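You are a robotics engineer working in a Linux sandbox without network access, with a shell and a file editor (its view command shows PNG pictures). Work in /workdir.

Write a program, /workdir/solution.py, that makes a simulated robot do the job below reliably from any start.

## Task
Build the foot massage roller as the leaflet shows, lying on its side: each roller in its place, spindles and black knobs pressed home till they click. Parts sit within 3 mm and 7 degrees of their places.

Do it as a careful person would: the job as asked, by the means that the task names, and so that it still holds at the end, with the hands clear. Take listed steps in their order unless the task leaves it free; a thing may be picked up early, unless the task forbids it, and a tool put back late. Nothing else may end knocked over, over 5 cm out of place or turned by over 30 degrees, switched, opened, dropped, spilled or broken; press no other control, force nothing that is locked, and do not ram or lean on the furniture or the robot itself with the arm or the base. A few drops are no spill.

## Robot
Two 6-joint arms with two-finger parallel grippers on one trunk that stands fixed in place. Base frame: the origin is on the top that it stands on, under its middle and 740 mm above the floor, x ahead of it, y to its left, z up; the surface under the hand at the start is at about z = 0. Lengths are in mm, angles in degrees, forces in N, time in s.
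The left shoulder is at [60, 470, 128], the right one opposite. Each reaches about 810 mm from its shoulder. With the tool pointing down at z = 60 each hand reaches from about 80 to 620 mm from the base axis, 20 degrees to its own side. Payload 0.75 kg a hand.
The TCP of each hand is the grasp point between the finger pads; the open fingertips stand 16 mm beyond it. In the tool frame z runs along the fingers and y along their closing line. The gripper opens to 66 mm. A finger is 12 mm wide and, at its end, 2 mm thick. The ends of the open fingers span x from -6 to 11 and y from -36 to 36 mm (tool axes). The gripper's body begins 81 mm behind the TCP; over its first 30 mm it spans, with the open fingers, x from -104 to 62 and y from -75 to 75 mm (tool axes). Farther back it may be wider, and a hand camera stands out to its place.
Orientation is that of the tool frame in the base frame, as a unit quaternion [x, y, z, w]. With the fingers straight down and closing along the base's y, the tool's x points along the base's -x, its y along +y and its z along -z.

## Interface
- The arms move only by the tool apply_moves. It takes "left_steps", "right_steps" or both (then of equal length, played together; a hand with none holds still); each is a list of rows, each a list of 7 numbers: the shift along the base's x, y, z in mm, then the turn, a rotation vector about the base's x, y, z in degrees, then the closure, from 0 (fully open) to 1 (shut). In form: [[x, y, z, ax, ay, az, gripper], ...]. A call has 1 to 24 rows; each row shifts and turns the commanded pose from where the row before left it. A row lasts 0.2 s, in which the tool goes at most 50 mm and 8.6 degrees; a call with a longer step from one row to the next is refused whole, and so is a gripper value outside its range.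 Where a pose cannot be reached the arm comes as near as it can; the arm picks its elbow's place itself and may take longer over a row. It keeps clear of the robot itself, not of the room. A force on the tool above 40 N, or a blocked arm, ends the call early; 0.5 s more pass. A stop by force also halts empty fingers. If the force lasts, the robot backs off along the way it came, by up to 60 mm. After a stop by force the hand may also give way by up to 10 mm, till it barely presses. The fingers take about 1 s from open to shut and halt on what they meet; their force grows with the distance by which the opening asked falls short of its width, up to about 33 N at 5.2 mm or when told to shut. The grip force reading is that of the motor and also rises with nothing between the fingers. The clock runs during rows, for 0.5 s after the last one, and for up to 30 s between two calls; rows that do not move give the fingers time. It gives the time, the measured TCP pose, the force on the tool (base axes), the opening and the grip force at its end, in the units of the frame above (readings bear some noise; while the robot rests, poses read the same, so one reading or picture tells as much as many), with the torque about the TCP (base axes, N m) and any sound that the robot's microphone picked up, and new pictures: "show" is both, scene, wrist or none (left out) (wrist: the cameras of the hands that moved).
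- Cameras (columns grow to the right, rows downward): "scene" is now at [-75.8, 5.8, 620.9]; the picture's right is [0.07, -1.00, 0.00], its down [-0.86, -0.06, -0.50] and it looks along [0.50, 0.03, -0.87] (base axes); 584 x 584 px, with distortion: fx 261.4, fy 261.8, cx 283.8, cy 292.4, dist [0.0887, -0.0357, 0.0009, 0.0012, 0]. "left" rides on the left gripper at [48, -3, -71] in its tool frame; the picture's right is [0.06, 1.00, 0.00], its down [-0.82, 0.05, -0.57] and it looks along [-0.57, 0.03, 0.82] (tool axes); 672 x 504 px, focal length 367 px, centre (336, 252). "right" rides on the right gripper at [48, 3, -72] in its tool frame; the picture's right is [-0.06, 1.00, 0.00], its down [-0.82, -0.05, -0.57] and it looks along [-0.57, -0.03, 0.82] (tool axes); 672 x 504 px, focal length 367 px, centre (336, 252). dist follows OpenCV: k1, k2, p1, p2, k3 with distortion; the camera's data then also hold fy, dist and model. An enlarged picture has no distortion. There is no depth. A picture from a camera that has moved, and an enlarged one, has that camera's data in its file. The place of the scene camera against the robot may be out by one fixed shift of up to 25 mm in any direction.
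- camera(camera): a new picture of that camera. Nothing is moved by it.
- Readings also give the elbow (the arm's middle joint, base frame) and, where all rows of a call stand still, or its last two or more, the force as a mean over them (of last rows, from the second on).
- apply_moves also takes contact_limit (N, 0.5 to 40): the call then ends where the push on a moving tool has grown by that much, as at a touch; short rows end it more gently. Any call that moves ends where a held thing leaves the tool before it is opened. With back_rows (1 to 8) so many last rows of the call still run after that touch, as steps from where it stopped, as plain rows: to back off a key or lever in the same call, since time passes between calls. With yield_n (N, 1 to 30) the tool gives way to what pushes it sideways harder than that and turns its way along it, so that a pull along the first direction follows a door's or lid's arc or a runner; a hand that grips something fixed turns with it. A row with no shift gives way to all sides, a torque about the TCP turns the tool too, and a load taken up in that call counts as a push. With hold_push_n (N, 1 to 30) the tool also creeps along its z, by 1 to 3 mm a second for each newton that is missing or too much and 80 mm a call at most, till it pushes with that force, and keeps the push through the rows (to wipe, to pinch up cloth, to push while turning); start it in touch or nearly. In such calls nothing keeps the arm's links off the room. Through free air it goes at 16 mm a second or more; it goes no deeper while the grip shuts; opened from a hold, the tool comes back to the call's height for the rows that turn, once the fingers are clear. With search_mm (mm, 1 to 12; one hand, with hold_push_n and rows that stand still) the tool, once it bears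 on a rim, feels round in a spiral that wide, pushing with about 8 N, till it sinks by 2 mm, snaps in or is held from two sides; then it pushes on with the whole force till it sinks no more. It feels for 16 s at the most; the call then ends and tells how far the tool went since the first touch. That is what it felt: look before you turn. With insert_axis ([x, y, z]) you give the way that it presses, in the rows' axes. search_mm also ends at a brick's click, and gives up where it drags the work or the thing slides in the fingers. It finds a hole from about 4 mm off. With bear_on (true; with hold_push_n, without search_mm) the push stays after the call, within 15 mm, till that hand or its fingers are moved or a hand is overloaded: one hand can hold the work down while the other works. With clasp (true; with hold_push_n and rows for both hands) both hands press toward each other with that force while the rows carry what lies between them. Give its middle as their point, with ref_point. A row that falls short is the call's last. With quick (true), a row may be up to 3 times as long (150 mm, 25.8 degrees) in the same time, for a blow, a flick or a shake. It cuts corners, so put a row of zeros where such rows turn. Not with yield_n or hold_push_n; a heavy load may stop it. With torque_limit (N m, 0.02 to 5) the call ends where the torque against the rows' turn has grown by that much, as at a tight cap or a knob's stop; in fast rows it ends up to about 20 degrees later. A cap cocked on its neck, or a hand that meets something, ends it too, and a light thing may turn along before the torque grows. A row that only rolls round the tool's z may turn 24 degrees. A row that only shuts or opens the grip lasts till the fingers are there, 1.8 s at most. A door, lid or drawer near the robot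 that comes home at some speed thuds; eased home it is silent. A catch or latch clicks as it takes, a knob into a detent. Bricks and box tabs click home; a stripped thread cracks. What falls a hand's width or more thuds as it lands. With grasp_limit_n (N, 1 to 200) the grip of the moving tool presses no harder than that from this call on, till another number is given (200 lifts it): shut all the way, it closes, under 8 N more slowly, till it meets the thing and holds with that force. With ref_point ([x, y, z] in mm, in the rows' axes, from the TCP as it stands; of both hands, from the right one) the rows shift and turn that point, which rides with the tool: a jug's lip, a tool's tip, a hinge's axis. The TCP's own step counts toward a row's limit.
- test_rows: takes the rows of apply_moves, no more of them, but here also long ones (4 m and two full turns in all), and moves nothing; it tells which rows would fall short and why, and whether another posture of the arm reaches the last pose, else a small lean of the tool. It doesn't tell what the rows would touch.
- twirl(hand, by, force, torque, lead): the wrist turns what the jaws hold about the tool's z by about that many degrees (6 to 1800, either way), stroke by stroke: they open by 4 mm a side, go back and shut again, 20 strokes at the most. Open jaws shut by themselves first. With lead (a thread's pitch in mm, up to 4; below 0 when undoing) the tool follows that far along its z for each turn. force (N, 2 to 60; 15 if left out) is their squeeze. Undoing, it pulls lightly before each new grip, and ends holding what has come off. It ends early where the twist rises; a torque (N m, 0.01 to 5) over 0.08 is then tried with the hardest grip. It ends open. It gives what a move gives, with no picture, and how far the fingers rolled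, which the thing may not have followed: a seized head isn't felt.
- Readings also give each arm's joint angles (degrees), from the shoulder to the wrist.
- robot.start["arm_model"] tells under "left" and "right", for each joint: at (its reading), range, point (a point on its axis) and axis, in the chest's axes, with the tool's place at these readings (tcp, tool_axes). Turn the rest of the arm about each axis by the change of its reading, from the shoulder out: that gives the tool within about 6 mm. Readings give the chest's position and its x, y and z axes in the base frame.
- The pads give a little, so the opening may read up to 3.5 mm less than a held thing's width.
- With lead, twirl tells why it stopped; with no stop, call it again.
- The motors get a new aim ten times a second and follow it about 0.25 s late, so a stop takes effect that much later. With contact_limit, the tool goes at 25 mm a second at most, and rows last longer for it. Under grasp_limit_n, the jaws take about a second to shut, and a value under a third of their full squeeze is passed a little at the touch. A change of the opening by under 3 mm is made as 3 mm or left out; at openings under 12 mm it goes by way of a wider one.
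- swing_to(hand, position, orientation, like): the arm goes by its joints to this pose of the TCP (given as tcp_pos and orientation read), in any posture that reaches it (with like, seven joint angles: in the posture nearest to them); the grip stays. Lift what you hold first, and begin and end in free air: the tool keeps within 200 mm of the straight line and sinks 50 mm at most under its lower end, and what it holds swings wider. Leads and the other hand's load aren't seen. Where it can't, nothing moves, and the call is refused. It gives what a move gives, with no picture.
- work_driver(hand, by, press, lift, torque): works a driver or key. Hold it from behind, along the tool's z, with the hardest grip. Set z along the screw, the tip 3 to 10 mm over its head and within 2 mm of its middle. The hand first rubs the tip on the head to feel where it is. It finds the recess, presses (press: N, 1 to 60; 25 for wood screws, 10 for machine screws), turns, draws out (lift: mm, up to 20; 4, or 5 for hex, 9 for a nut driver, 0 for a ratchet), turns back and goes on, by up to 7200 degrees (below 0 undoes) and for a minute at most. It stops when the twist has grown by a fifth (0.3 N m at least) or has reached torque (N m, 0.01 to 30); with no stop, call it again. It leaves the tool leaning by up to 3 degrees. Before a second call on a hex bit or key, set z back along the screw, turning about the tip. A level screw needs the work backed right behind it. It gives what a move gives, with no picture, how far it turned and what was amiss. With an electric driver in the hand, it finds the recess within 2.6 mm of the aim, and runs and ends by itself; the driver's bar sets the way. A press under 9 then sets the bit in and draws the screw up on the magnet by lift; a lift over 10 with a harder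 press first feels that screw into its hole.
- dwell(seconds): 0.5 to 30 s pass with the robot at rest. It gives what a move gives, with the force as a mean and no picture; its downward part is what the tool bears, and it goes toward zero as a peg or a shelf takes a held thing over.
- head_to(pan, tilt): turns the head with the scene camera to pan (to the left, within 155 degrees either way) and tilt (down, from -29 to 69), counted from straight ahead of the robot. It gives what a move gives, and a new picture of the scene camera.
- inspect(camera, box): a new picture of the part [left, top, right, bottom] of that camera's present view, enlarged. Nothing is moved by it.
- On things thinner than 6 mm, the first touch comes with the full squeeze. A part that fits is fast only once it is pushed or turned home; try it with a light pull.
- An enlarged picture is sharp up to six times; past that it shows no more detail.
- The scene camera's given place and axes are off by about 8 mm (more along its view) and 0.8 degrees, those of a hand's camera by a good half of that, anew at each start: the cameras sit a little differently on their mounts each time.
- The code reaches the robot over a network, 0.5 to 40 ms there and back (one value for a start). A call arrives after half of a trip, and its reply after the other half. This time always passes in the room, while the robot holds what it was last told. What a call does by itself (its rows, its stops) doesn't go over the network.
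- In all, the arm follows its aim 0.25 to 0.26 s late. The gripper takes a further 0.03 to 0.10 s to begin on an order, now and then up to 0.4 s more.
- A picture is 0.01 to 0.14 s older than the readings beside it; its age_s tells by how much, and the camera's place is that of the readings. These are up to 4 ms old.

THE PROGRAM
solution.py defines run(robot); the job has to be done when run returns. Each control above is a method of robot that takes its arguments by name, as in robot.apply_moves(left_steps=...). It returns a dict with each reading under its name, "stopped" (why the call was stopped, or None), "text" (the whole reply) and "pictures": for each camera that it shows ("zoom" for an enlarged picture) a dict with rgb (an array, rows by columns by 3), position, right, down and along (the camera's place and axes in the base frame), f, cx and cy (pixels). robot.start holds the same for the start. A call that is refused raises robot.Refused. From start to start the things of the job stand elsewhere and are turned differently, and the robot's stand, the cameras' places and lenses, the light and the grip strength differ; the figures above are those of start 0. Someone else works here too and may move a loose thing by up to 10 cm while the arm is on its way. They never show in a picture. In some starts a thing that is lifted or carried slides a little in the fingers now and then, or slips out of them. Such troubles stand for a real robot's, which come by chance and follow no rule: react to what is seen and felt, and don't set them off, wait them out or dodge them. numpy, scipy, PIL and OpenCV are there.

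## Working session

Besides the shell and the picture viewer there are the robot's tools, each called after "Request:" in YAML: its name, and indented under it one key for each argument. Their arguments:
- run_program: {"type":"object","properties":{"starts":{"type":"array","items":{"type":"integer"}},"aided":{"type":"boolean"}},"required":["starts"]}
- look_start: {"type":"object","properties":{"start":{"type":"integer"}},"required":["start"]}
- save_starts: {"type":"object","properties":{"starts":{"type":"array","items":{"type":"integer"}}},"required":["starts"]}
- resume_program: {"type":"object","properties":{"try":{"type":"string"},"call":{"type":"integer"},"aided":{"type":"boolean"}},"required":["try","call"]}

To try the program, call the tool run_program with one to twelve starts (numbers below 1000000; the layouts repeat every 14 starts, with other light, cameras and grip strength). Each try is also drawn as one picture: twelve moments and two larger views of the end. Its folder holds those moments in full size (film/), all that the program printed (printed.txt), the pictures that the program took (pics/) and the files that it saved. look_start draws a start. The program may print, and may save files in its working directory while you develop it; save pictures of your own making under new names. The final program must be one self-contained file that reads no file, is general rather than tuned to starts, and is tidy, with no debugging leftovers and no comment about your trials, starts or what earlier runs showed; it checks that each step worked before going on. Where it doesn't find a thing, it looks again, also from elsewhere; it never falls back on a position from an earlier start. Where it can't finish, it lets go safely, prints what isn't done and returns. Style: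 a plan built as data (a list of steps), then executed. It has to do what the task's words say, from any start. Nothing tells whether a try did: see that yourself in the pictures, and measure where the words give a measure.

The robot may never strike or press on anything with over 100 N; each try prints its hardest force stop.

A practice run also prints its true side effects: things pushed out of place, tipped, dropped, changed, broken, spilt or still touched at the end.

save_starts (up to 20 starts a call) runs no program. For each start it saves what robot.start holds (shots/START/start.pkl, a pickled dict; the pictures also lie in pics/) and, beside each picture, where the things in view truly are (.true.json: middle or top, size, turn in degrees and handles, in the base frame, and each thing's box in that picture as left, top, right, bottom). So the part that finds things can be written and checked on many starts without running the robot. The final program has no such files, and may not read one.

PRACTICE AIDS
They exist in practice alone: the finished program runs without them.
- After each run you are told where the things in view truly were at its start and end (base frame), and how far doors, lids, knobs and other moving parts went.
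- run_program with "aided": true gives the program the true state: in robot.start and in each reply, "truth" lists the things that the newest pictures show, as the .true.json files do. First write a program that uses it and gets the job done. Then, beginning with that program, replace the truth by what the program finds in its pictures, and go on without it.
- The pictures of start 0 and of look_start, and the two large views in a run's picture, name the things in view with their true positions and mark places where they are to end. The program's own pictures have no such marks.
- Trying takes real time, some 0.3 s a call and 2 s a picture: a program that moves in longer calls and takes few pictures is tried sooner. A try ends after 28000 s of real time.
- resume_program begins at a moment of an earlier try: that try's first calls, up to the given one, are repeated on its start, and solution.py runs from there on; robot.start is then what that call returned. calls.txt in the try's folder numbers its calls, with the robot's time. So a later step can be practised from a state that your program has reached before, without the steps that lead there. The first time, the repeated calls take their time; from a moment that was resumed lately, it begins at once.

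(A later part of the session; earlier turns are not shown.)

Request:
run_program:
  starts: [138,139,140,141,142,143,144,145,146,147,148,149]

```text
start 138: the program ran to its end; ended at 1500 s after 1011 calls; force stops 0; side effects: none; picture: runs/053_start138/film.png
truly, at the start (base frame, mm): dark cheek middle [234.0, -39.0, 8.0], turned -105.0 degrees; pale cheek middle [116.0, -11.0, 7.0], turned -76.0 degrees; ball roller middle [230.0, 110.0, 18.0], turned -76.0 degrees; ribbed roller middle [100.0, 166.0, 18.0], turned -109.0 degrees; ball roller middle [48.0, 230.0, 18.0], turned -84.0 degrees; ribbed roller middle [339.0, -67.0, 18.0], turned -55.0 degrees; studded roller middle [135.0, 257.0, 18.0], turned -54.0 degrees; ribbed roller middle [320.0, 126.0, 18.0], turned -92.0 degrees; spool roller middle [24.0, -126.0, 27.0], turned -87.0 degrees; spool roller middle [4.0, -244.0, 27.0], turned -91.0 degrees; studded roller middle [139.0, -158.0, 18.0], turned -94.0 degrees; ball roller middle [225.0, -213.0, 18.0], turned -104.0 degrees; studded roller middle [83.0, -269.0, 18.0], turned -124.0 degrees; wooden spindle middle [307.0, 323.0, 78.0], turned -70.0 degrees; end knob middle [172.0, -223.0, 10.0], turned -67.0 degrees; wooden spindle middle [322.0, 281.0, 78.0], turned -70.0 degrees
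truly, at the end (base frame, mm): dark cheek middle [233.0, -43.0, 8.0], turned -102.0 degrees; pale cheek middle [232.0, -42.0, 131.0], turned -102.0 degrees; ball roller middle [252.0, 29.0, 34.0], turned -61.0 degrees; ribbed roller middle [246.0, -20.0, 106.0], turned -60.0 degrees; ball roller middle [252.0, 30.0, 106.0], turned -16.0 degrees; ribbed roller middle [247.0, -21.0, 34.0], turned -2.0 degrees; studded roller middle [247.0, -21.0, 70.0], turned 32.0 degrees; ribbed roller middle [252.0, 29.0, 70.0], turned -49.0 degrees; spool roller middle [236.0, -69.0, 43.0], turned -80.0 degrees; spool roller middle [237.0, -69.0, 97.0], turned -111.0 degrees; studded roller middle [221.0, -117.0, 106.0], turned -86.0 degrees; ball roller middle [221.0, -117.0, 70.0], turned -180.0 degrees; studded roller middle [221.0, -117.0, 34.0], turned 173.0 degrees; end knob middle [221.0, -117.0, 148.0], turned -83.0 degrees; end knob middle [247.0, -20.0, 148.0], turned -130.0 degrees; wooden spindle middle [247.0, -20.0, 76.0], turned -49.0 degrees
The foot massage roller is built.

start 139: the program ran to its end; ended at 1985 s after 1414 calls; force stops 0; side effects: none; picture: runs/053_start139/film.png
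truly, at the start (base frame, mm): dark cheek middle [146.0, -2.0, 8.0], turned 88.0 degrees; pale cheek middle [253.0, -5.0, 7.0], turned 107.0 degrees; ball roller middle [127.0, -222.0, 18.0], turned 109.0 degrees; ribbed roller middle [236.0, -148.0, 18.0], turned 56.0 degrees; ball roller middle [252.0, -278.0, 18.0], turned 90.0 degrees; ribbed roller middle [193.0, 182.0, 18.0], turned 120.0 degrees; studded roller middle [306.0, -218.0, 18.0], turned 98.0 degrees; ribbed roller middle [77.0, -55.0, 18.0], turned 94.0 degrees; spool roller middle [358.0, 80.0, 27.0], turned 95.0 degrees; spool roller middle [245.0, 332.0, 27.0], turned 123.0 degrees; studded roller middle [98.0, 272.0, 18.0], turned 80.0 degrees; ball roller middle [126.0, 153.0, 18.0], turned 125.0 degrees; studded roller middle [236.0, 254.0, 18.0], turned 121.0 degrees; wooden spindle middle [40.0, -256.0, 78.0], turned 90.0 degrees; end knob middle [75.0, 80.0, 10.0], turned 63.0 degrees; wooden spindle middle [40.0, -212.0, 78.0], turned 90.0 degrees
truly, at the end (base frame, mm): dark cheek middle [247.0, -19.0, 8.0], turned 80.0 degrees; pale cheek middle [246.0, -19.0, 131.0], turned 80.0 degrees; ball roller middle [230.0, -93.0, 106.0], turned 36.0 degrees; ribbed roller middle [230.0, -92.0, 70.0], turned -140.0 degrees; ball roller middle [231.0, -92.0, 34.0], turned 124.0 degrees; ribbed roller middle [233.0, -42.0, 106.0], turned 157.0 degrees; studded roller middle [234.0, -42.0, 70.0], turned 107.0 degrees; ribbed roller middle [234.0, -43.0, 34.0], turned -41.0 degrees; spool roller middle [242.0, 7.0, 43.0], turned 42.0 degrees; spool roller middle [243.0, 8.0, 97.0], turned 146.0 degrees; studded roller middle [256.0, 56.0, 106.0], turned 136.0 degrees; ball roller middle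 [256.0, 56.0, 70.0], turned -179.0 degrees; studded roller middle [257.0, 56.0, 34.0], turned 50.0 degrees; end knob middle [230.0, -92.0, 148.0], turned 153.0 degrees; end knob middle [256.0, 56.0, 148.0], turned 174.0 degrees; end knob middle [234.0, -42.0, 148.0], turned 142.0 degrees
laying out the parts: the pale cheek slipped out of the fingers
The foot massage roller is built.

start 140: the program ran to its end; ended at 1473 s after 987 calls; force stops 0; side effects: none; picture: runs/053_start140/film.png
truly, at the start (base frame, mm): dark cheek middle [242.0, 9.0, 8.0], turned -96.0 degrees; pale cheek middle [130.0, 3.0, 7.0], turned -86.0 degrees; ball roller middle [153.0, 159.0, 18.0], turned -69.0 degrees; ribbed roller middle [81.0, 200.0, 18.0], turned -96.0 degrees; ball roller middle [183.0, 381.0, 18.0], turned -92.0 degrees; ribbed roller middle [235.0, -130.0, 18.0], turned -108.0 degrees; studded roller middle [55.0, 262.0, 18.0], turned -114.0 degrees; ribbed roller middle [248.0, 188.0, 18.0], turned -68.0 degrees; spool roller middle [99.0, -160.0, 27.0], turned -112.0 degrees; spool roller middle [127.0, -300.0, 27.0], turned -117.0 degrees; studded roller middle [-15.0, -129.0, 18.0], turned -88.0 degrees; ball roller middle [251.0, -198.0, 18.0], turned -98.0 degrees; studded roller middle [183.0, -234.0, 18.0], turned -85.0 degrees; wooden spindle middle [349.0, 325.0, 78.0], turned -94.0 degrees; end knob middle [352.0, -105.0, 10.0], turned -111.0 degrees; wooden spindle middle [346.0, 281.0, 78.0], turned -94.0 degrees
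truly, at the end (base frame, mm): dark cheek middle [241.0, 4.0, 8.0], turned -93.0 degrees; pale cheek middle [241.0, 4.0, 131.0], turned -93.0 degrees; ball roller middle [248.0, 79.0, 34.0], turned -57.0 degrees; ribbed roller middle [249.0, 78.0, 70.0], turned -20.0 degrees; ball roller middle [248.0, 78.0, 106.0], turned 77.0 degrees; ribbed roller middle [251.0, 29.0, 106.0], turned -161.0 degrees; studded roller middle [251.0, 28.0, 70.0], turned -37.0 degrees; ribbed roller middle [251.0, 28.0, 34.0], turned -136.0 degrees; spool roller middle [248.0, -21.0, 97.0], turned -165.0 degrees; spool roller middle [247.0, -22.0, 43.0], turned -86.0 degrees; studded roller middle [241.0, -71.0, 106.0], turned -118.0 degrees; ball roller middle [240.0, -71.0, 70.0], turned -71.0 degrees; studded roller middle [239.0, -71.0, 34.0], turned -64.0 degrees; end knob middle [251.0, 28.0, 148.0], turned -151.0 degrees; wooden spindle middle [248.0, -22.0, 76.0], turned -82.0 degrees; end knob middle [249.0, 78.0, 148.0], turned -91.0 degrees
the studded roller of layer 3 on spindle 4: the studded roller does not lie as it was seen
The foot massage roller is built.

start 141: the program ran to its end; ended at 1472 s after 1004 calls; force stops 0; side effects: none; picture: runs/053_start141/film.png
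truly, at the start (base frame, mm): dark cheek middle [234.0, -5.0, 8.0], turned -96.0 degrees; pale cheek middle [97.0, 17.0, 7.0], turned -93.0 degrees; ball roller middle [110.0, 186.0, 18.0], turned -108.0 degrees; ribbed roller middle [207.0, 135.0, 18.0], turned -69.0 degrees; ball roller middle [122.0, 342.0, 18.0], turned -106.0 degrees; ribbed roller middle [232.0, -159.0, 18.0], turned -125.0 degrees; studded roller middle [133.0, 274.0, 18.0], turned -88.0 degrees; ribbed roller middle [209.0, 206.0, 18.0], turned -101.0 degrees; spool roller middle [96.0, -164.0, 27.0], turned -81.0 degrees; spool roller middle [17.0, -277.0, 27.0], turned -117.0 degrees; studded roller middle [10.0, -111.0, 18.0], turned -114.0 degrees; ball roller middle [190.0, -235.0, 18.0], turned -101.0 degrees; studded roller middle [181.0, -322.0, 18.0], turned -88.0 degrees; wooden spindle middle [299.0, 300.0, 78.0], turned -80.0 degrees; end knob middle [368.0, -61.0, 10.0], turned -115.0 degrees; wooden spindle middle [306.0, 257.0, 78.0], turned -80.0 degrees
truly, at the end (base frame, mm): dark cheek middle [234.0, -7.0, 8.0], turned -95.0 degrees; pale cheek middle [233.0, -7.0, 131.0], turned -95.0 degrees; ball roller middle [243.0, 67.0, 34.0], turned -79.0 degrees; ribbed roller middle [243.0, 67.0, 70.0], turned -47.0 degrees; ball roller middle [244.0, 67.0, 106.0], turned -23.0 degrees; ribbed roller middle [245.0, 17.0, 106.0], turned 174.0 degrees; studded roller middle [244.0, 18.0, 70.0], turned -136.0 degrees; ribbed roller middle [244.0, 17.0, 34.0], turned -170.0 degrees; spool roller middle [240.0, -33.0, 43.0], turned -159.0 degrees; spool roller middle [240.0, -32.0, 97.0], turned -153.0 degrees; studded roller middle [230.0, -83.0, 106.0], turned -151.0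 degrees; ball roller middle [231.0, -82.0, 70.0], turned -72.0 degrees; studded roller middle [231.0, -82.0, 34.0], turned -52.0 degrees; end knob middle [243.0, 67.0, 148.0], turned -144.0 degrees; end knob middle [240.0, -33.0, 148.0], turned -35.0 degrees; end knob middle [244.0, 17.0, 148.0], turned -164.0 degrees
The foot massage roller is built.

start 142: the program ran to its end; ended at 1526 s after 1026 calls; force stops 0; side effects: none; picture: runs/053_start142/film.png
truly, at the start (base frame, mm): dark cheek middle [198.0, 13.0, 8.0], turned -83.0 degrees; pale cheek middle [107.0, 42.0, 7.0], turned -86.0 degrees; ball roller middle [279.0, 299.0, 18.0], turned -83.0 degrees; ribbed roller middle [113.0, 208.0, 18.0], turned -92.0 degrees; ball roller middle [22.0, 303.0, 18.0], turned -117.0 degrees; ribbed roller middle [221.0, -154.0, 18.0], turned -80.0 degrees; studded roller middle [170.0, 279.0, 18.0], turned -100.0 degrees; ribbed roller middle [212.0, 157.0, 18.0], turned -67.0 degrees; spool roller middle [156.0, -137.0, 27.0], turned -83.0 degrees; spool roller middle [130.0, -323.0, 27.0], turned -114.0 degrees; studded roller middle [73.0, -242.0, 18.0], turned -89.0 degrees; ball roller middle [239.0, -224.0, 18.0], turned -72.0 degrees; studded roller middle [227.0, -342.0, 18.0], turned -82.0 degrees; end knob middle [339.0, -48.0, 10.0], turned -86.0 degrees; wooden spindle middle [360.0, 304.0, 78.0], turned -92.0 degrees; end knob middle [341.0, -181.0, 10.0], turned -96.0 degrees
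truly, at the end (base frame, mm): dark cheek middle [195.0, 12.0, 8.0], turned -83.0 degrees; pale cheek middle [194.0, 12.0, 131.0], turned -83.0 degrees; ball roller middle [189.0, 87.0, 34.0], turned -115.0 degrees; ribbed roller middle [188.0, 88.0, 70.0], turned -45.0 degrees; ribbed roller middle [200.0, 38.0, 106.0], turned -96.0 degrees; studded roller middle [200.0, 38.0, 70.0], turned -102.0 degrees; ribbed roller middle [200.0, 39.0, 34.0], turned -156.0 degrees; spool roller middle [207.0, -11.0, 43.0], turned -94.0 degrees; spool roller middle [206.0, -11.0, 97.0], turned 160.0 degrees; studded roller middle [208.0, -61.0, 106.0], turned -145.0 degrees; ball roller middle [208.0, -61.0, 70.0], turned -41.0 degrees; studded roller middle [208.0, -61.0, 34.0], turned -57.0 degrees; wooden spindle middle [208.0, -62.0, 76.0], turned -115.0 degrees; end knob middle [189.0, 87.0, 148.0], turned -119.0 degrees; wooden spindle middle [206.0, -11.0, 76.0], turned -123.0 degrees; end knob middle [200.0, 38.0, 148.0], turned -91.0 degrees
the ribbed roller of layer 1 on spindle 2: the ribbed roller does not lie as it was seen
The foot massage roller is built.

start 143: the program ran to its end; ended at 1497 s after 1105 calls; force stops 0; side effects: none; picture: runs/053_start143/film.png
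truly, at the start (base frame, mm): dark cheek middle [234.0, 12.0, 8.0], turned -101.0 degrees; pale cheek middle [107.0, -9.0, 7.0], turned -90.0 degrees; ball roller middle [187.0, 201.0, 18.0], turned -66.0 degrees; ribbed roller middle [85.0, 186.0, 18.0], turned -112.0 degrees; ball roller middle [231.0, 357.0, 18.0], turned -76.0 degrees; ribbed roller middle [185.0, -156.0, 18.0], turned -82.0 degrees; studded roller middle [187.0, 280.0, 18.0], turned -112.0 degrees; ribbed roller middle [264.0, 161.0, 18.0], turned -69.0 degrees; spool roller middle [69.0, -153.0, 27.0], turned -62.0 degrees; spool roller middle [41.0, -253.0, 27.0], turned -57.0 degrees; studded roller middle [147.0, -235.0, 18.0], turned -97.0 degrees; ball roller middle [244.0, -216.0, 18.0], turned -75.0 degrees; studded roller middle [201.0, -299.0, 18.0], turned -93.0 degrees; wooden spindle middle [338.0, 345.0, 78.0], turned -92.0 degrees; end knob middle [327.0, -132.0, 10.0], turned -96.0 degrees; wooden spindle middle [337.0, 301.0, 78.0], turned -92.0 degrees
truly, at the end (base frame, mm): dark cheek middle [233.0, 19.0, 8.0], turned -100.0 degrees; pale cheek middle [233.0, 20.0, 131.0], turned -101.0 degrees; ball roller middle [251.0, 92.0, 34.0], turned -48.0 degrees; ribbed roller middle [250.0, 92.0, 70.0], turned -69.0 degrees; ball roller middle [250.0, 93.0, 106.0], turned -150.0 degrees; ribbed roller middle [246.0, 42.0, 106.0], turned -134.0 degrees; studded roller middle [246.0, 41.0, 70.0], turned 172.0 degrees; ribbed roller middle [247.0, 42.0, 34.0], turned 125.0 degrees; spool roller middle [237.0, -7.0, 43.0], turned -114.0 degrees; spool roller middle [237.0, -7.0, 97.0], turned -153.0 degrees; studded roller middle [223.0, -56.0, 34.0], turned -61.0 degrees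; ball roller middle [223.0, -55.0, 70.0], turned -50.0 degrees; studded roller middle [223.0, -55.0, 106.0], turned -41.0 degrees; wooden spindle middle [223.0, -55.0, 76.0], turned -123.0 degrees; end knob middle [250.0, 92.0, 148.0], turned -139.0 degrees; wooden spindle middle [237.0, -7.0, 76.0], turned -82.0 degrees
The foot massage roller is built.

start 144: the program ran to its end; ended at 1663 s after 1141 calls; force stops 0; side effects: none; picture: runs/053_start144/film.png
truly, at the start (base frame, mm): dark cheek middle [124.0, 24.0, 8.0], turned 92.0 degrees; pale cheek middle [292.0, -45.0, 7.0], turned 90.0 degrees; ball roller middle [170.0, -227.0, 18.0], turned 66.0 degrees; ribbed roller middle [191.0, -50.0, 18.0], turned 82.0 degrees; ball roller middle [170.0, -301.0, 18.0], turned 121.0 degrees; ribbed roller middle [200.0, 80.0, 18.0], turned 68.0 degrees; studded roller middle [256.0, -254.0, 18.0], turned 87.0 degrees; ribbed roller middle [148.0, -126.0, 18.0], turned 96.0 degrees; spool roller middle [276.0, 178.0, 27.0], turned 116.0 degrees; spool roller middle [198.0, 361.0, 27.0], turned 75.0 degrees; studded roller middle [340.0, 234.0, 18.0], turned 92.0 degrees; ball roller middle [172.0, 183.0, 18.0], turned 84.0 degrees; studded roller middle [100.0, 326.0, 18.0], turned 87.0 degrees; wooden spindle middle [76.0, -274.0, 78.0], turned 104.0 degrees; end knob middle [19.0, 177.0, 10.0], turned 86.0 degrees; wooden spindle middle [65.0, -231.0, 78.0], turned 104.0 degrees
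truly, at the end (base frame, mm): dark cheek middle [266.0, -5.0, 8.0], turned 75.0 degrees; pale cheek middle [265.0, -5.0, 131.0], turned 75.0 degrees; ball roller middle [243.0, -76.0, 34.0], turned 99.0 degrees; ribbed roller middle [251.0, -26.0, 34.0], turned -143.0 degrees; ball roller middle [243.0, -77.0, 106.0], turned 140.0 degrees; ribbed roller middle [252.0, -27.0, 106.0], turned 61.0 degrees; studded roller middle [251.0, -26.0, 70.0], turned 87.0 degrees; ribbed roller middle [243.0, -76.0, 70.0], turned 63.0 degrees; spool roller middle [264.0, 22.0, 43.0], turned 34.0 degrees; spool roller middle [264.0, 21.0, 97.0], turned -22.0 degrees; studded roller middle [283.0, 69.0, 34.0], turned 87.0 degrees; ball roller middle [283.0, 69.0, 70.0], turned 42.0 degrees; studded roller middle [282.0, 68.0, 106.0], turned 177.0 degrees; end knob middle [283.0, 68.0, 148.0], turned 145.0 degrees; end knob middle [251.0, -27.0, 148.0], turned 130.0 degrees; end knob middle [243.0, -76.0, 148.0], turned 171.0 degrees
The foot massage roller is built.

start 145: the program ran to its end; ended at 1581 s after 1038 calls; force stops 0; side effects: none; picture: runs/053_start145/film.png
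truly, at the start (base frame, mm): dark cheek middle [225.0, -6.0, 8.0], turned -79.0 degrees; pale cheek middle [102.0, -75.0, 7.0], turned -87.0 degrees; ball roller middle [196.0, 312.0, 18.0], turned -117.0 degrees; ribbed roller middle [43.0, 124.0, 18.0], turned -71.0 degrees; ball roller middle [194.0, 214.0, 18.0], turned -95.0 degrees; ribbed roller middle [194.0, -163.0, 18.0], turned -81.0 degrees; studded roller middle [21.0, 246.0, 18.0], turned -104.0 degrees; ribbed roller middle [126.0, 188.0, 18.0], turned -75.0 degrees; spool roller middle [29.0, -111.0, 27.0], turned -79.0 degrees; spool roller middle [222.0, -355.0, 27.0], turned -114.0 degrees; studded roller middle [57.0, -229.0, 18.0], turned -99.0 degrees; ball roller middle [187.0, -238.0, 18.0], turned -80.0 degrees; studded roller middle [206.0, -296.0, 18.0], turned -72.0 degrees; wooden spindle middle [330.0, 307.0, 78.0], turned -105.0 degrees; end knob middle [253.0, -191.0, 10.0], turned -76.0 degrees; wooden spindle middle [318.0, 265.0, 78.0], turned -105.0 degrees
truly, at the end (base frame, mm): dark cheek middle [223.0, -6.0, 8.0], turned -80.0 degrees; pale cheek middle [222.0, -6.0, 131.0], turned -80.0 degrees; ribbed roller middle [226.0, 20.0, 106.0], turned -72.0 degrees; ball roller middle [213.0, 68.0, 34.0], turned -117.0 degrees; ribbed roller middle [212.0, 68.0, 70.0], turned -98.0 degrees; studded roller middle [239.0, -79.0, 106.0], turned -32.0 degrees; ribbed roller middle [227.0, 19.0, 34.0], turned 19.0 degrees; spool roller middle [235.0, -29.0, 97.0], turned -140.0 degrees; spool roller middle [235.0, -29.0, 43.0], turned -49.0 degrees; studded roller middle [227.0, 20.0, 70.0], turned -174.0 degrees; ball roller middle [239.0, -79.0, 70.0], turned -47.0 degrees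; studded roller middle [240.0, -80.0, 34.0], turned -22.0 degrees; wooden spindle middle [239.0, -80.0, 76.0], turned -99.0 degrees; end knob middle [213.0, 68.0, 148.0], turned -112.0 degrees; wooden spindle middle [235.0, -30.0, 76.0], turned -98.0 degrees; end knob middle [239.0, -80.0, 148.0], turned -97.0 degrees
laying out the parts: the ribbed roller does not lie as it was seen
The foot massage roller is built.

start 146: the program ran to its end; ended at 1403 s after 976 calls; force stops 0; side effects: none; picture: runs/053_start146/film.png
truly, at the start (base frame, mm): dark cheek middle [268.0, 44.0, 8.0], turned -94.0 degrees; pale cheek middle [161.0, 43.0, 7.0], turned -102.0 degrees; ball roller middle [218.0, 285.0, 18.0], turned -105.0 degrees; ribbed roller middle [66.0, 182.0, 18.0], turned -115.0 degrees; ball roller middle [23.0, 298.0, 18.0], turned -107.0 degrees; ribbed roller middle [235.0, -139.0, 18.0], turned -108.0 degrees; studded roller middle [138.0, 263.0, 18.0], turned -63.0 degrees; ribbed roller middle [180.0, 200.0, 18.0], turned -97.0 degrees; spool roller middle [8.0, -95.0, 27.0], turned -64.0 degrees; spool roller middle [156.0, -309.0, 27.0], turned -106.0 degrees; studded roller middle [126.0, -106.0, 18.0], turned -61.0 degrees; ball roller middle [205.0, -202.0, 18.0], turned -92.0 degrees; studded roller middle [105.0, -231.0, 18.0], turned -53.0 degrees; end knob middle [311.0, -87.0, 10.0], turned -96.0 degrees; wooden spindle middle [312.0, 329.0, 78.0], turned -103.0 degrees; end knob middle [312.0, -156.0, 10.0], turned -94.0 degrees
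truly, at the end (base frame, mm): dark cheek middle [267.0, 42.0, 8.0], turned -93.0 degrees; pale cheek middle [267.0, 43.0, 131.0], turned -93.0 degrees; ball roller middle [275.0, 117.0, 34.0], turned -169.0 degrees; ribbed roller middle [274.0, 117.0, 70.0], turned -58.0 degrees; ball roller middle [274.0, 117.0, 106.0], turned -14.0 degrees; ribbed roller middle [277.0, 67.0, 106.0], turned -158.0 degrees; studded roller middle [277.0, 66.0, 70.0], turned -106.0 degrees; ribbed roller middle [277.0, 67.0, 34.0], turned 168.0 degrees; spool roller middle [275.0, 17.0, 97.0], turned -79.0 degrees; spool roller middle [275.0, 17.0, 43.0], turned 17.0 degrees; studded roller middle [267.0, -33.0, 34.0], turned -74.0 degrees; ball roller middle [267.0, -33.0, 70.0], turned -24.0 degrees; studded roller middle [267.0, -34.0, 106.0], turned -136.0 degrees; wooden spindle middle [267.0, -33.0, 76.0], turned -85.0 degrees; end knob middle [274.0, 117.0, 148.0], turned -148.0 degrees; end knob middle [277.0, 67.0, 148.0], turned -18.0 degrees
the ribbed roller of layer 1 on spindle 2: the ribbed roller does not lie as it was seen
The foot massage roller is built.

start 147: the program ran to its end; ended at 1442 s after 981 calls; force stops 0; side effects: none; picture: runs/053_start147/film.png
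truly, at the start (base frame, mm): dark cheek middle [209.0, -1.0, 8.0], turned -81.0 degrees; pale cheek middle [101.0, 18.0, 7.0], turned -91.0 degrees; ball roller middle [205.0, 254.0, 18.0], turned -116.0 degrees; ribbed roller middle [64.0, 176.0, 18.0], turned -95.0 degrees; ball roller middle [30.0, 260.0, 18.0], turned -122.0 degrees; ribbed roller middle [126.0, -155.0, 18.0], turned -88.0 degrees; studded roller middle [166.0, 328.0, 18.0], turned -107.0 degrees; ribbed roller middle [211.0, 171.0, 18.0], turned -75.0 degrees; spool roller middle [27.0, -100.0, 27.0], turned -102.0 degrees; spool roller middle [-2.0, -276.0, 27.0], turned -124.0 degrees; studded roller middle [52.0, -192.0, 18.0], turned -96.0 degrees; ball roller middle [224.0, -216.0, 18.0], turned -106.0 degrees; studded roller middle [353.0, -258.0, 18.0], turned -65.0 degrees; wooden spindle middle [343.0, 213.0, 78.0], turned -107.0 degrees; end knob middle [304.0, -37.0, 10.0], turned -82.0 degrees; wooden spindle middle [330.0, 171.0, 78.0], turned -107.0 degrees
truly, at the end (base frame, mm): dark cheek middle [210.0, -4.0, 8.0], turned -83.0 degrees; pale cheek middle [210.0, -4.0, 131.0], turned -83.0 degrees; ball roller middle [204.0, 72.0, 34.0], turned -130.0 degrees; ribbed roller middle [204.0, 71.0, 70.0], turned -65.0 degrees; ribbed roller middle [216.0, 23.0, 106.0], turned -160.0 degrees; studded roller middle [215.0, 22.0, 70.0], turned -117.0 degrees; ribbed roller middle [216.0, 22.0, 34.0], turned -83.0 degrees; spool roller middle [223.0, -28.0, 97.0], turned -157.0 degrees; spool roller middle [222.0, -27.0, 43.0], turned -155.0 degrees; studded roller middle [223.0, -78.0, 106.0], turned -145.0 degrees; ball roller middle [223.0, -78.0, 70.0], turned -71.0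 degrees; studded roller middle [223.0, -78.0, 34.0], turned -29.0 degrees; end knob middle [223.0, -78.0, 148.0], turned -58.0 degrees; end knob middle [205.0, 71.0, 148.0], turned -78.0 degrees; end knob middle [222.0, -28.0, 148.0], turned -5.0 degrees; end knob middle [216.0, 22.0, 148.0], turned -144.0 degrees
The foot massage roller is built.

start 148: the program ran to its end; ended at 1428 s after 969 calls; force stops 0; side effects: none; picture: runs/053_start148/film.png
truly, at the start (base frame, mm): dark cheek middle [268.0, 9.0, 8.0], turned -85.0 degrees; pale cheek middle [120.0, 44.0, 7.0], turned -84.0 degrees; ball roller middle [189.0, 253.0, 18.0], turned -98.0 degrees; ribbed roller middle [125.0, 189.0, 18.0], turned -97.0 degrees; ball roller middle [124.0, 348.0, 18.0], turned -73.0 degrees; ribbed roller middle [205.0, -148.0, 18.0], turned -113.0 degrees; studded roller middle [85.0, 280.0, 18.0], turned -81.0 degrees; ribbed roller middle [194.0, 188.0, 18.0], turned -105.0 degrees; spool roller middle [96.0, -119.0, 27.0], turned -69.0 degrees; spool roller middle [122.0, -337.0, 27.0], turned -59.0 degrees; studded roller middle [27.0, -198.0, 18.0], turned -101.0 degrees; ball roller middle [184.0, -235.0, 18.0], turned -86.0 degrees; studded roller middle [215.0, -317.0, 18.0], turned -66.0 degrees; wooden spindle middle [342.0, 303.0, 78.0], turned -117.0 degrees; end knob middle [202.0, -48.0, 10.0], turned -67.0 degrees; wooden spindle middle [322.0, 263.0, 78.0], turned -117.0 degrees
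truly, at the end (base frame, mm): dark cheek middle [265.0, 8.0, 8.0], turned -87.0 degrees; pale cheek middle [265.0, 7.0, 131.0], turned -87.0 degrees; ball roller middle [265.0, 83.0, 34.0], turned -130.0 degrees; ribbed roller middle [264.0, 82.0, 70.0], turned -57.0 degrees; ball roller middle [264.0, 83.0, 106.0], turned 15.0 degrees; ribbed roller middle [273.0, 34.0, 106.0], turned -175.0 degrees; studded roller middle [272.0, 33.0, 70.0], turned 23.0 degrees; ribbed roller middle [273.0, 33.0, 34.0], turned -172.0 degrees; spool roller middle [275.0, -17.0, 43.0], turned -154.0 degrees; spool roller middle [275.0, -17.0, 97.0], turned -160.0 degrees; studded roller middle [273.0, -66.0, 106.0], turned -153.0 degrees; ball roller middle [272.0, -67.0, 70.0], turned -55.0 degrees; studded roller middle [273.0, -67.0, 34.0], turned -9.0 degrees; wooden spindle middle [273.0, -67.0, 76.0], turned -104.0 degrees; end knob middle [272.0, 33.0, 148.0], turned -118.0 degrees; wooden spindle middle [275.0, -17.0, 76.0], turned -96.0 degrees
The foot massage roller is built.

start 149: the program ran to its end; ended at 1432 s after 969 calls; force stops 0; side effects: none; picture: runs/053_start149/film.png
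truly, at the start (base frame, mm): dark cheek middle [228.0, 16.0, 8.0], turned -85.0 degrees; pale cheek middle [102.0, -19.0, 7.0], turned -93.0 degrees; ball roller middle [225.0, 256.0, 18.0], turned -118.0 degrees; ribbed roller middle [131.0, 204.0, 18.0], turned -86.0 degrees; ball roller middle [35.0, 324.0, 18.0], turned -81.0 degrees; ribbed roller middle [250.0, -160.0, 18.0], turned -98.0 degrees; studded roller middle [23.0, 197.0, 18.0], turned -105.0 degrees; ribbed roller middle [99.0, 125.0, 18.0], turned -125.0 degrees; spool roller middle [72.0, -163.0, 27.0], turned -76.0 degrees; spool roller middle [52.0, -271.0, 27.0], turned -124.0 degrees; studded roller middle [134.0, -194.0, 18.0], turned -114.0 degrees; ball roller middle [249.0, -231.0, 18.0], turned -86.0 degrees; studded roller middle [148.0, -336.0, 18.0], turned -114.0 degrees; wooden spindle middle [329.0, 299.0, 78.0], turned -94.0 degrees; end knob middle [333.0, -34.0, 10.0], turned -80.0 degrees; wooden spindle middle [326.0, 255.0, 78.0], turned -94.0 degrees
truly, at the end (base frame, mm): dark cheek middle [221.0, 12.0, 8.0], turned -86.0 degrees; pale cheek middle [221.0, 12.0, 131.0], turned -86.0 degrees; ball roller middle [221.0, 87.0, 34.0], turned -157.0 degrees; ribbed roller middle [228.0, 38.0, 34.0], turned 10.0 degrees; ball roller middle [220.0, 87.0, 106.0], turned 26.0 degrees; ribbed roller middle [229.0, 37.0, 106.0], turned -136.0 degrees; studded roller middle [228.0, 37.0, 70.0], turned -30.0 degrees; ribbed roller middle [220.0, 87.0, 70.0], turned -95.0 degrees; spool roller middle [231.0, -12.0, 97.0], turned -137.0 degrees; spool roller middle [231.0, -13.0, 43.0], turned 171.0 degrees; studded roller middle [230.0, -63.0, 34.0], turned -130.0 degrees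; ball roller middle [229.0, -63.0, 70.0], turned -56.0 degrees; studded roller middle [230.0, -62.0, 106.0], turned -169.0 degrees; end knob middle [228.0, 37.0, 148.0], turned -127.0 degrees; wooden spindle middle [232.0, -13.0, 76.0], turned -86.0 degrees; end knob middle [232.0, -13.0, 148.0], turned -94.0 degrees
The foot massage roller is built.
```

```bash
cd /workdir/dev; wc -l src/*.py; awk 'length>120 {print FILENAME": "FNR": "length}' src/*.py | head -40; cat build.py; ls /workdir/runs | tail -5
```

```text
   111 src/00_head.py
   205 src/10_shapes.py
   280 src/20_views.py
   264 src/30_arm.py
   240 src/40_survey.py
   137 src/50_routes.py
   112 src/60_calibration.py
   266 src/70_planning.py
   276 src/80_handling.py
   378 src/90_job.py
  2269 total
src/10_shapes.py: 45: 121
src/30_arm.py: 47: 126
src/30_arm.py: 80: 121
src/40_survey.py: 98: 125
src/40_survey.py: 200: 121
src/50_routes.py: 53: 123
src/50_routes.py: 125: 121
src/60_calibration.py: 41: 122
src/60_calibration.py: 64: 126
src/60_calibration.py: 91: 125
src/70_planning.py: 98: 121
src/70_planning.py: 214: 126
src/90_job.py: 33: 121
src/90_job.py: 65: 125
src/90_job.py: 76: 122
src/90_job.py: 106: 121
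src/90_job.py: 261: 123
src/90_job.py: 326: 122
import glob,sys
src=''.join(open(f).read() for f in sorted(glob.glob('/workdir/dev/src/*.py'))).rstrip('\n')+'\n'
open('/workdir/dev/sol.py','w').write(src)
if len(sys.argv)>1:
    extra=''.join(open(f).read() for f in sys.argv[1:] if f!='final')
    open('/workdir/solution.py','w').write(src+extra)
print(src.count('\n'),'lines')
053_start145
053_start146
053_start147
053_start148
053_start149
```

```bash
cd /workdir/dev; cat src/00_head.py; cat src/90_job.py
```

```text
"""Builds the foot massage roller on its dark cheek, in the order of the leaflet.

Lengths are in mm. Poses are 4 x 4 matrices in the base frame. A twist is a shift
(mm) followed by a rotation vector (rad).
"""
import contextlib
import functools
import itertools
from collections import Counter, namedtuple

import cv2
import numpy as np
from scipy.spatial.transform import Rotation

DEG = np.pi / 180


class Setback(Exception):
    """An attempt at a step went wrong; the step may be tried again."""


class Gone(Setback):
    """A part is not as it was seen; instead is the part as it really lies, if that is known."""

    def __init__(self, thing, instead=None):
        super().__init__(f"the {thing.kind} does not lie as it was seen")
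        self.instead = instead


class Stuck(Setback):
    """No hand can move any of these parts."""

    def __init__(self, things):
        super().__init__(f"no way is found to move the {things[0].kind}")
        self.things = things


# ---------------------------------------------------------------- geometry

def shift(x=0.0, y=0.0, z=0.0):
    pose = np.eye(4)
    pose[:3, 3] = x, y, z
    return pose


def turn(axis, degrees):
    i, j = {"x": (1, 2), "y": (2, 0), "z": (0, 1)}[axis]
    pose = np.eye(4)
    pose[i, i] = pose[j, j] = np.cos(degrees * DEG)
    pose[j, i] = np.sin(degrees * DEG)
    pose[i, j] = -pose[j, i]
    return pose


def frame(rotation, position):
    pose = shift(*position)
    pose[:3, :3] = rotation
    return pose


def inverse(pose):
    return frame(pose[:3, :3].T, -pose[:3, 3] @ pose[:3, :3])


def carry(pose, points):
    return np.asarray(points, float) @ pose[:3, :3].T + pose[:3, 3]


def screw(twist, pivot=np.zeros(3)):
    """The motion that turns about the pivot and shifts it."""
    rotation = Rotation.from_rotvec(twist[3:]).as_matrix()
    return frame(rotation, pivot + twist[:3] - rotation @ pivot)


def twist_between(start, goal):
    rotation = Rotation.from_matrix(goal[:3, :3] @ start[:3, :3].T)
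    return np.r_[goal[:3, 3] - start[:3, 3], rotation.as_rotvec()]


def about(twists, old, new):
    """Twists (columns) about one pivot, told about another."""
    return np.vstack([twists[:3] + np.cross(twists[3:].T, new - old).T, twists[3:]])


def sigmas(shifts, degrees):
    """A twist's worth of tolerances or uncertainties."""
    return np.r_[np.ones(3) * shifts, np.ones(3) * degrees * DEG]


def unit(vectors):
    return vectors / np.maximum(np.linalg.norm(vectors, axis=-1, keepdims=True), 1e-9)


def span(low, high, step):
    return np.linspace(low, high, max(2, int(np.ceil(abs(high - low) / step)) + 1))


def grid(*axes):
    return np.stack(np.meshgrid(*axes, indexing="ij"), -1).reshape(-1, len(axes))


def ring(radius, z, step):
    """Points round a level circle, and their outward directions; a bore has a radius below zero."""
    angles = span(0, 2 * np.pi, step / max(abs(radius), step))[:-1]
    outward = np.c_[np.cos(angles), np.sin(angles), 0 * angles]
    return outward * radius + [0, 0, z], outward


def ramp(value, low, high):
    return np.clip((value - low) / (high - low), 0, 1)



# ---------------------------------------------------------------- the bench

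class Bench:
    """The robot and what it knows of the table."""

    def __init__(self, robot, stock):
        self.arms = [Arm(robot, side) for side in ("left", "right")]
        self.scene = SceneCamera(robot)
        self.stock = Counter(stock + ["dark cheek", "rack"])
        self.things, self.leaflet, self.corners = [], np.zeros((0, 3)), None
        self.calibrated = self.room_made = False
        self.latest = None  # the pieces with the one that was last brought, whether or not it got there
        self.corrected = None  # a part that a hand's camera has seen better than the head's
        self.doubt = 0

    @property
    def assembly(self):
        return one_of(self.things, "dark cheek")

    @property
    def pieces(self):
        return self.assembly.pieces[1:] if self.assembly else []

    @pieces.setter
    def pieces(self, pieces):
        self.things = [self.assembly.with_pieces(pieces)] + self.others(self.assembly)

    @property
    def wanted(self):
        """How many things of each kind have to be on the table."""
        return self.stock - Counter([kind for kind, _ in self.pieces] + [arm.load.kind for arm in self.arms if arm.load])

    def others(self, *things):
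        return [other for other in self.things if not any(other is thing for thing in things)]

    def terrain(self, things, *skins, floor=0):
        return Terrain([self.leaflet, *skins] + [thing.skin for thing in things], floor if self.calibrated else 150)

    def survey(self):
        """Takes the hands out of the way and finds everything."""
        for arm in self.arms:
            park(arm, self.terrain(self.things))
        view = self.scene.overview()
        table, self.corners, self.leaflet = open_table(view)
        for _ in range(2):
            things = find_things(view, table.copy(), self.things, self.wanted)
            if self.pieces and not one_of(things, "dark cheek"):
                raise Setback("the dark cheek is not to be seen")
            self.things = [self.corrected if self.corrected and self.corrected.kind == thing.kind
                           and np.linalg.norm(self.corrected.middle - thing.middle) < 20 else thing for thing in things]
            if not self.review():
                break

    def review(self):
        """Looks closely at the place of the latest piece, and tells whether the picture sets the record right.

        A spindle that leans in its hole cannot be pressed home, and counts as loose.
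        """
        if not self.latest or not self.assembly or any(arm.load for arm in self.arms):
            return False
        *earlier, (kind, place) = self.latest
        view = self.scene.close_up(Thing(kind, self.assembly.pose @ place))
        fit, believed = measure_piece(view, self.assembly.with_pieces(earlier), kind, place), len(self.pieces) > len(earlier)
        leaning = kind == "spindle" and fit.merit > 0.6 and fit.thing.pose[2, 2] < np.cos(2.5 * DEG)
        if fit.share < 0.4 or believed == (not leaning and fit.merit > (0.25 if believed else 0.65)):
            return False
        self.pieces = earlier if believed else self.latest
        self.things += [fit.thing] * bool(leaning)
        return True

    def find(self, kind):
        """The loose things of a kind. Where one is missing, the hands' cameras look for it."""
        if sum(thing.kind == kind for thing in self.things) < self.wanted[kind]:
            found = look_around(self.arms, self.terrain(self.things, floor=55), self.things, kind, self.scene.pose[:3, 3])
            self.things = self.things + [new for new in found if inset(self.corners, new.middle) > -30
                                         and not any(new.clashes_with(old) for old in self.things)]
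        things = [thing for thing in self.things if thing.kind == kind]
        if not things:
            raise Setback(f"no {kind} is to be seen")
        return things

    def calibrate(self):
        cheek, = self.find("dark cheek")
        calibration = Calibration(self.arms, self.scene, [cheek] + self.others(cheek))
        calibration.add(self.scene.overview(), calibration.things)
        calibration.run(self.leaflet)
        self.things, self.calibrated = calibration.things, True

    def leg_for(self, things, goal, later=None, clear=()):
        """The next leg that brings one of the things toward the goal.

        With later, the assembly as it will stand, the thing is only set aside. The skins in clear are kept free.
        """
        choices = Choices(self.arms, things[0].kind, self.doubt)

        def best(scenery):
            options = [(np.inf, None)]
            for thing in things if later is None else []:
                options.append(choices.direct(self.terrain(scenery(thing)), thing, goal))
            for thing in things if min(cost for cost, _ in options) > RELAY_COST + 2 else []:
                others, future = scenery(thing), [later.skin] if later else []
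                spots = free_spots(thing.kind, one_of(others, "rack"), self.terrain(others, *clear), self.corners,
                                   self.doubt)
                options.append(choices.by_relay(self.terrain(others), thing, goal, spots, self.terrain(others, *future)))
            return min(options, key=lambda option: option[0])[1]

        leg = best(self.others) or self.leg_to_unblock(best(self.fixtures), clear)
        if leg is None:
            raise Stuck(things)
        return leg

    def fixtures(self, moved):
        """The other things that are not to be moved aside."""
        return [thing for thing in self.others(moved) if thing.kind in ("dark cheek", "rack", "spindle")]

    def leg_to_unblock(self, leg, clear):
        """A leg that takes a loose part out of the way of that one, if there is such a leg."""
        loose = leg and self.others(leg.thing, *self.fixtures(leg.thing))
        if not loose or len(clear) > 1:
            return None
        load, start, end = hands_of(leg, self.terrain(self.fixtures(leg.thing)))
        room = np.vstack([room_to_take(leg.arm, leg.thing, start, leg.hold), room_to_put(leg.arm, load, end, leg.seat)])
        blocker = max(loose, key=lambda thing: Terrain([thing.skin], -99).overlap(room, 8))
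        later = leg.thing.at(leg.seat.pose) if leg.thing is self.assembly else self.assembly
        return self.leg_aside(blocker, later, (*clear, room[room[:, 2] < 60] + [0, 0, 20]))

    def leg_aside(self, thing, later, clear=()):
        return self.leg_for([thing], Seat(None, shift(z=170) @ later.pose, 0), later, clear)

    def move(self, leg):
        """Takes a part and seats it; if that fails, once more after a new look at the table."""
        arm, seat, others = leg.arm, leg.seat, self.others(leg.thing)
        self.corrected = None
        try:
            take(arm, self.terrain(others), leg, others)
        except Gone as gone:
            self.corrected = gone.instead
            self.things = others + [gone.instead] if gone.instead else others if self.doubt else self.things
            raise
        self.things = others
        try:
            self.place(arm, seat)
        except Setback:
            if not (arm.load and seat.host):
                raise
            self.survey()
            self.place(arm, seat._replace(host=self.find(seat.host.kind)[0]))

    def place(self, arm, seat):
        kind, joins = arm.load.kind, seat.host and seat.host is self.assembly
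        if joins:
            self.latest = self.pieces + [(kind, seat.place)]
        for each in self.arms:
            each.clicks = 0
        put(arm, self.terrain(self.things), seat, self.others(seat.host))
        if joins:
            self.pieces = self.latest
        else:
            self.things = self.things + [Thing(kind, seat.pose)]

    def push_clear(self, things):
        """Pushes one of the things, which no hand can get round, into the open."""
        terrain, self.corrected = self.terrain(self.things), None
        for thing in filter(lambda thing: thing.middle[2] < 35, things):
            stroke = way_to_shove(self.arms, terrain, self.terrain(self.others(thing)), self.corners, thing)
            if stroke:
                return shove(terrain, *stroke)

    def turn_round(self):
        """Takes the newest piece out again and lays it down, to be taken by its other end."""
        *self.pieces, (kind, place) = self.pieces
        piece, terrain = Thing(kind, self.assembly.pose @ place), self.terrain(self.things)
        spots, choices = free_spots(kind, None, terrain, self.corners), Choices(self.arms, kind)
        costs = choices.taking(terrain, piece.pose) + [choices.putting(terrain, spot) for spot in spots]
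        _, leg = choices.first_passable(terrain, piece, spots, costs)
        if leg:
            self.move(leg)
            self.things[-1] = self.things[-1].turned_over()

    def attempt(self, step, doubt):
        self.doubt = doubt
        try:
            step.attempt(self)
        except Stuck as stuck:
            self.push_clear(stuck.things)
            if doubt % 3 == 2:  # they may not be where they are remembered
                self.things = self.others(*(thing for thing in stuck.things if thing.kind in SMALL_PARTS))
            raise

    def empty_hands(self):
        """Sets aside whatever a hand still holds."""
        for arm in filter(lambda arm: arm.load, self.arms):
            terrain = self.terrain(self.things)
            spots = free_spots(arm.load.kind, one_of(self.things, "rack"), terrain, self.corners)
            with contextlib.suppress(Setback):
                if spots:
                    self.place(arm, min(spots, key=lambda seat: way_to_put(arm, terrain, arm.load, seat)[0]))
            if arm.load:
                set_down(arm, terrain)
            self.survey()

    def withdraw(self):
        """Leaves the hands empty and clear of the work."""
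        for arm in self.arms:
            terrain = self.terrain(self.things)
            with contextlib.suppress(Setback):
                park(arm, terrain)
            if arm.load:
                with contextlib.suppress(Setback):
                    set_down(arm, terrain)
                    park(arm, terrain)


# ---------------------------------------------------------------- the steps

BEST_SITE = np.array([235, 0])  # for the dark cheek, well within reach of both hands


class Calibrate:
    name = "finding the parts"

    def done(self, bench):
        return bench.calibrated

    def attempt(self, bench):
        bench.calibrate()


class MakeRoom:
    """Lays the dark cheek where the hands can work on it, and moves the parts that it would shut in."""
    name = "laying out the parts"

    def done(self, bench):
        return bench.room_made

    def attempt(self, bench):
        bench.find("dark cheek")
        leg = bench.doubt < 7 and (self.leg_to_site(bench) or self.leg_to_open_place(bench))
        if leg:
            bench.move(leg)
        bench.room_made = not leg

    def leg_to_site(self, bench):
        cheek, lid = bench.assembly, last_mount("pale cheek")
        built, choices = lid.stage(cheek), Choices(bench.arms, lid.kind)
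        if min(choices.own_costs + choices.putting(bench.terrain([built]), lid.seat(built))) < 3:
            return None
        choices, fixed = Choices(bench.arms, cheek.kind, bench.doubt), bench.terrain(bench.fixtures(cheek))
        loose = [bench.terrain([thing]) for thing in bench.others(cheek, *bench.fixtures(cheek))]
        taking = choices.taking(fixed, cheek.pose)
        sites = [Seat(None, shift(*BEST_SITE + [x, y]) @ turn("z", np.sign(cheek.pose[1, 0]) * 90 + yaw), 0)
                 for x, y, yaw in grid(span(-30, 60, 15), span(-60, 60, 30), (-15, 0, 15))]

        def cost(site):
            footprint = carry(site.pose, cheek.shape.skin[::23]) * [1, 1, 0]
            in_the_way = sum(terrain.overlap(footprint, 16) > 1 for terrain in loose)
            return 2 * in_the_way + np.linalg.norm(site.pose[:2, 3] - BEST_SITE) / 20 + taking.min()

        _, best = cheapest(list(map(cost, sites)), lambda k: min(taking + choices.putting(fixed, sites[k])) - taking.min())
        return bench.leg_for([cheek], sites[best], clear=(cheek.at(sites[best].pose).skin,))

    def leg_to_open_place(self, bench):
        cheek, racks = bench.assembly, [thing for thing in bench.things if thing.kind == "rack"]
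        for thing in bench.others(cheek, *bench.fixtures(cheek)):
            step, choices = last_mount(thing.kind), Choices(bench.arms, thing.kind)
            built = step.stage(cheek)

            def cost(stage, pose):
                return choices.direct(bench.terrain([stage] + racks), thing.at(pose), step.seat(stage))[0]

            if cost(built, thing.pose) > min(cost(cheek, thing.pose) + 2.5, RELAY_COST + 2):
                leg = bench.leg_aside(thing, built)
                if leg.thing is not thing or cost(built, leg.seat.pose) < cost(built, thing.pose) - 1:
                    return leg
        return None


class Mount:
    """Brings a part to its place on the dark cheek; entry is how far above that place it meets its guide."""

    def __init__(self, kind, name, place, entry):
        self.kind, self.name, self.place, self.entry = kind, name, place, entry

    def stage(self, cheek):
        """The assembly as it stands before this step."""
        return cheek.with_pieces([(step.kind, step.place) for step in MOUNTS[:MOUNTS.index(self)]])

    def seat(self, assembly):
        return Seat(assembly, self.place, self.entry)

    def done(self, bench):
        return len(bench.pieces) > MOUNTS.index(self)

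    def attempt(self, bench):
        seat, parts = self.seat(bench.find("dark cheek")[0]), bench.find(self.kind)
        astray = [part for part in parts if np.linalg.norm(part.pose[:3, 3] - seat.pose[:3, 3]) < 15]
        fallen = [part for part in parts if not part.upright and bench.doubt < 6]  # before the work shuts them in
        bench.move(bench.leg_for(astray or fallen or parts, seat))


def last_mount(kind):
    return [step for step in MOUNTS if step.kind == kind][-1]


class Press:
    """Presses the part that was just mounted down by its travel, unless it has clicked already."""

    def __init__(self, mount, travel):
        self.mount, self.name, self.home = mount, f"pressing home {mount.name}", shift(z=-travel) @ mount.place

    def done(self, bench):
        return self.mount.done(bench) and np.allclose(bench.pieces[MOUNTS.index(self.mount)][1], self.home)

    def attempt(self, bench):
        if self.mount.kind == "spindle" and bench.doubt % 4 == 2:
            bench.turn_round()
            raise Setback("the spindle may be upside down")
        if not any(arm.clicks for arm in bench.arms):
            press(bench.arms, bench.terrain(bench.things), bench.assembly, bench.others(bench.assembly))
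        bench.pieces, bench.latest = bench.pieces[:-1] + [(self.mount.kind, self.home)], None


# The rollers on each spindle, from the dark cheek up, as the leaflet shows them.
STACKS = [["ball", "ribbed", "ball"], ["ribbed", "studded", "ribbed"], ["spool", "spool"], ["studded", "ball", "studded"]]
SPINDLE_TOP, SNAP_TRAVEL = 148, 1.5


def build_plan():
    plan, floor = [Calibrate(), MakeRoom()], SHAPES["dark cheek"].height
    for number, (x, y) in reversed(list(enumerate(HOLES, 1))):
        foot = SPINDLE_TOP - SHAPES["spindle"].height + SNAP_TRAVEL
        plan.append(Mount("spindle", f"spindle {number}", shift(x, y, foot), floor - foot))
        plan.append(Press(plan[-1], SNAP_TRAVEL))
    for layer, (number, (x, y)) in itertools.product(range(3), enumerate(HOLES, 1)):
        stack = [f"{look} roller" for look in STACKS[number - 1]]
        if layer < len(stack):
            z = floor + sum(SHAPES[kind].height for kind in stack[:layer])
            plan.append(Mount(stack[layer], f"the {stack[layer]} of layer {layer + 1} on spindle {number}",
                              shift(x, y, z), SPINDLE_TOP - z))
    z = floor + sum(SHAPES[f"{look} roller"].height for look in STACKS[0])
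    plan.append(Mount("pale cheek", "the pale cheek", shift(z=z), SPINDLE_TOP - z))
    z += SHAPES["pale cheek"].height + SNAP_TRAVEL
    for number, (x, y) in enumerate(HOLES, 1):
        plan.append(Mount("knob", f"knob {number}", shift(x, y, z), SPINDLE_TOP - z))
        plan.append(Press(plan[-1], SNAP_TRAVEL))
    return plan


PLAN = build_plan()
MOUNTS = [step for step in PLAN if isinstance(step, Mount)]
MOST_SETBACKS, MOST_ATTEMPTS = 12, 24  # at one step


def carry_out(bench, refusal):
    """Looks at the table and goes on with the first step that is not done, till none is left or one will not work."""
    step, setbacks, attempts = PLAN[0], Counter(), Counter()
    while setbacks[step] < MOST_SETBACKS and attempts[step] < MOST_ATTEMPTS:
        try:
            bench.survey()
            bench.empty_hands()
            step = next((step for step in PLAN if not step.done(bench)), None)
            if step is None:
                return
            attempts[step] += 1
            bench.attempt(step, setbacks[step])
        except (Setback, refusal) as setback:
            print(f"{step.name}: {setback}")
            setbacks[step] += 1


def run(robot):
    bench = Bench(robot, [step.kind for step in MOUNTS])
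    carry_out(bench, robot.Refused)
    bench.withdraw()
    left = [step.name for step in PLAN if not step.done(bench)]
    print("Not done: " + "; ".join(left) if left else "The foot massage roller is built.")
```

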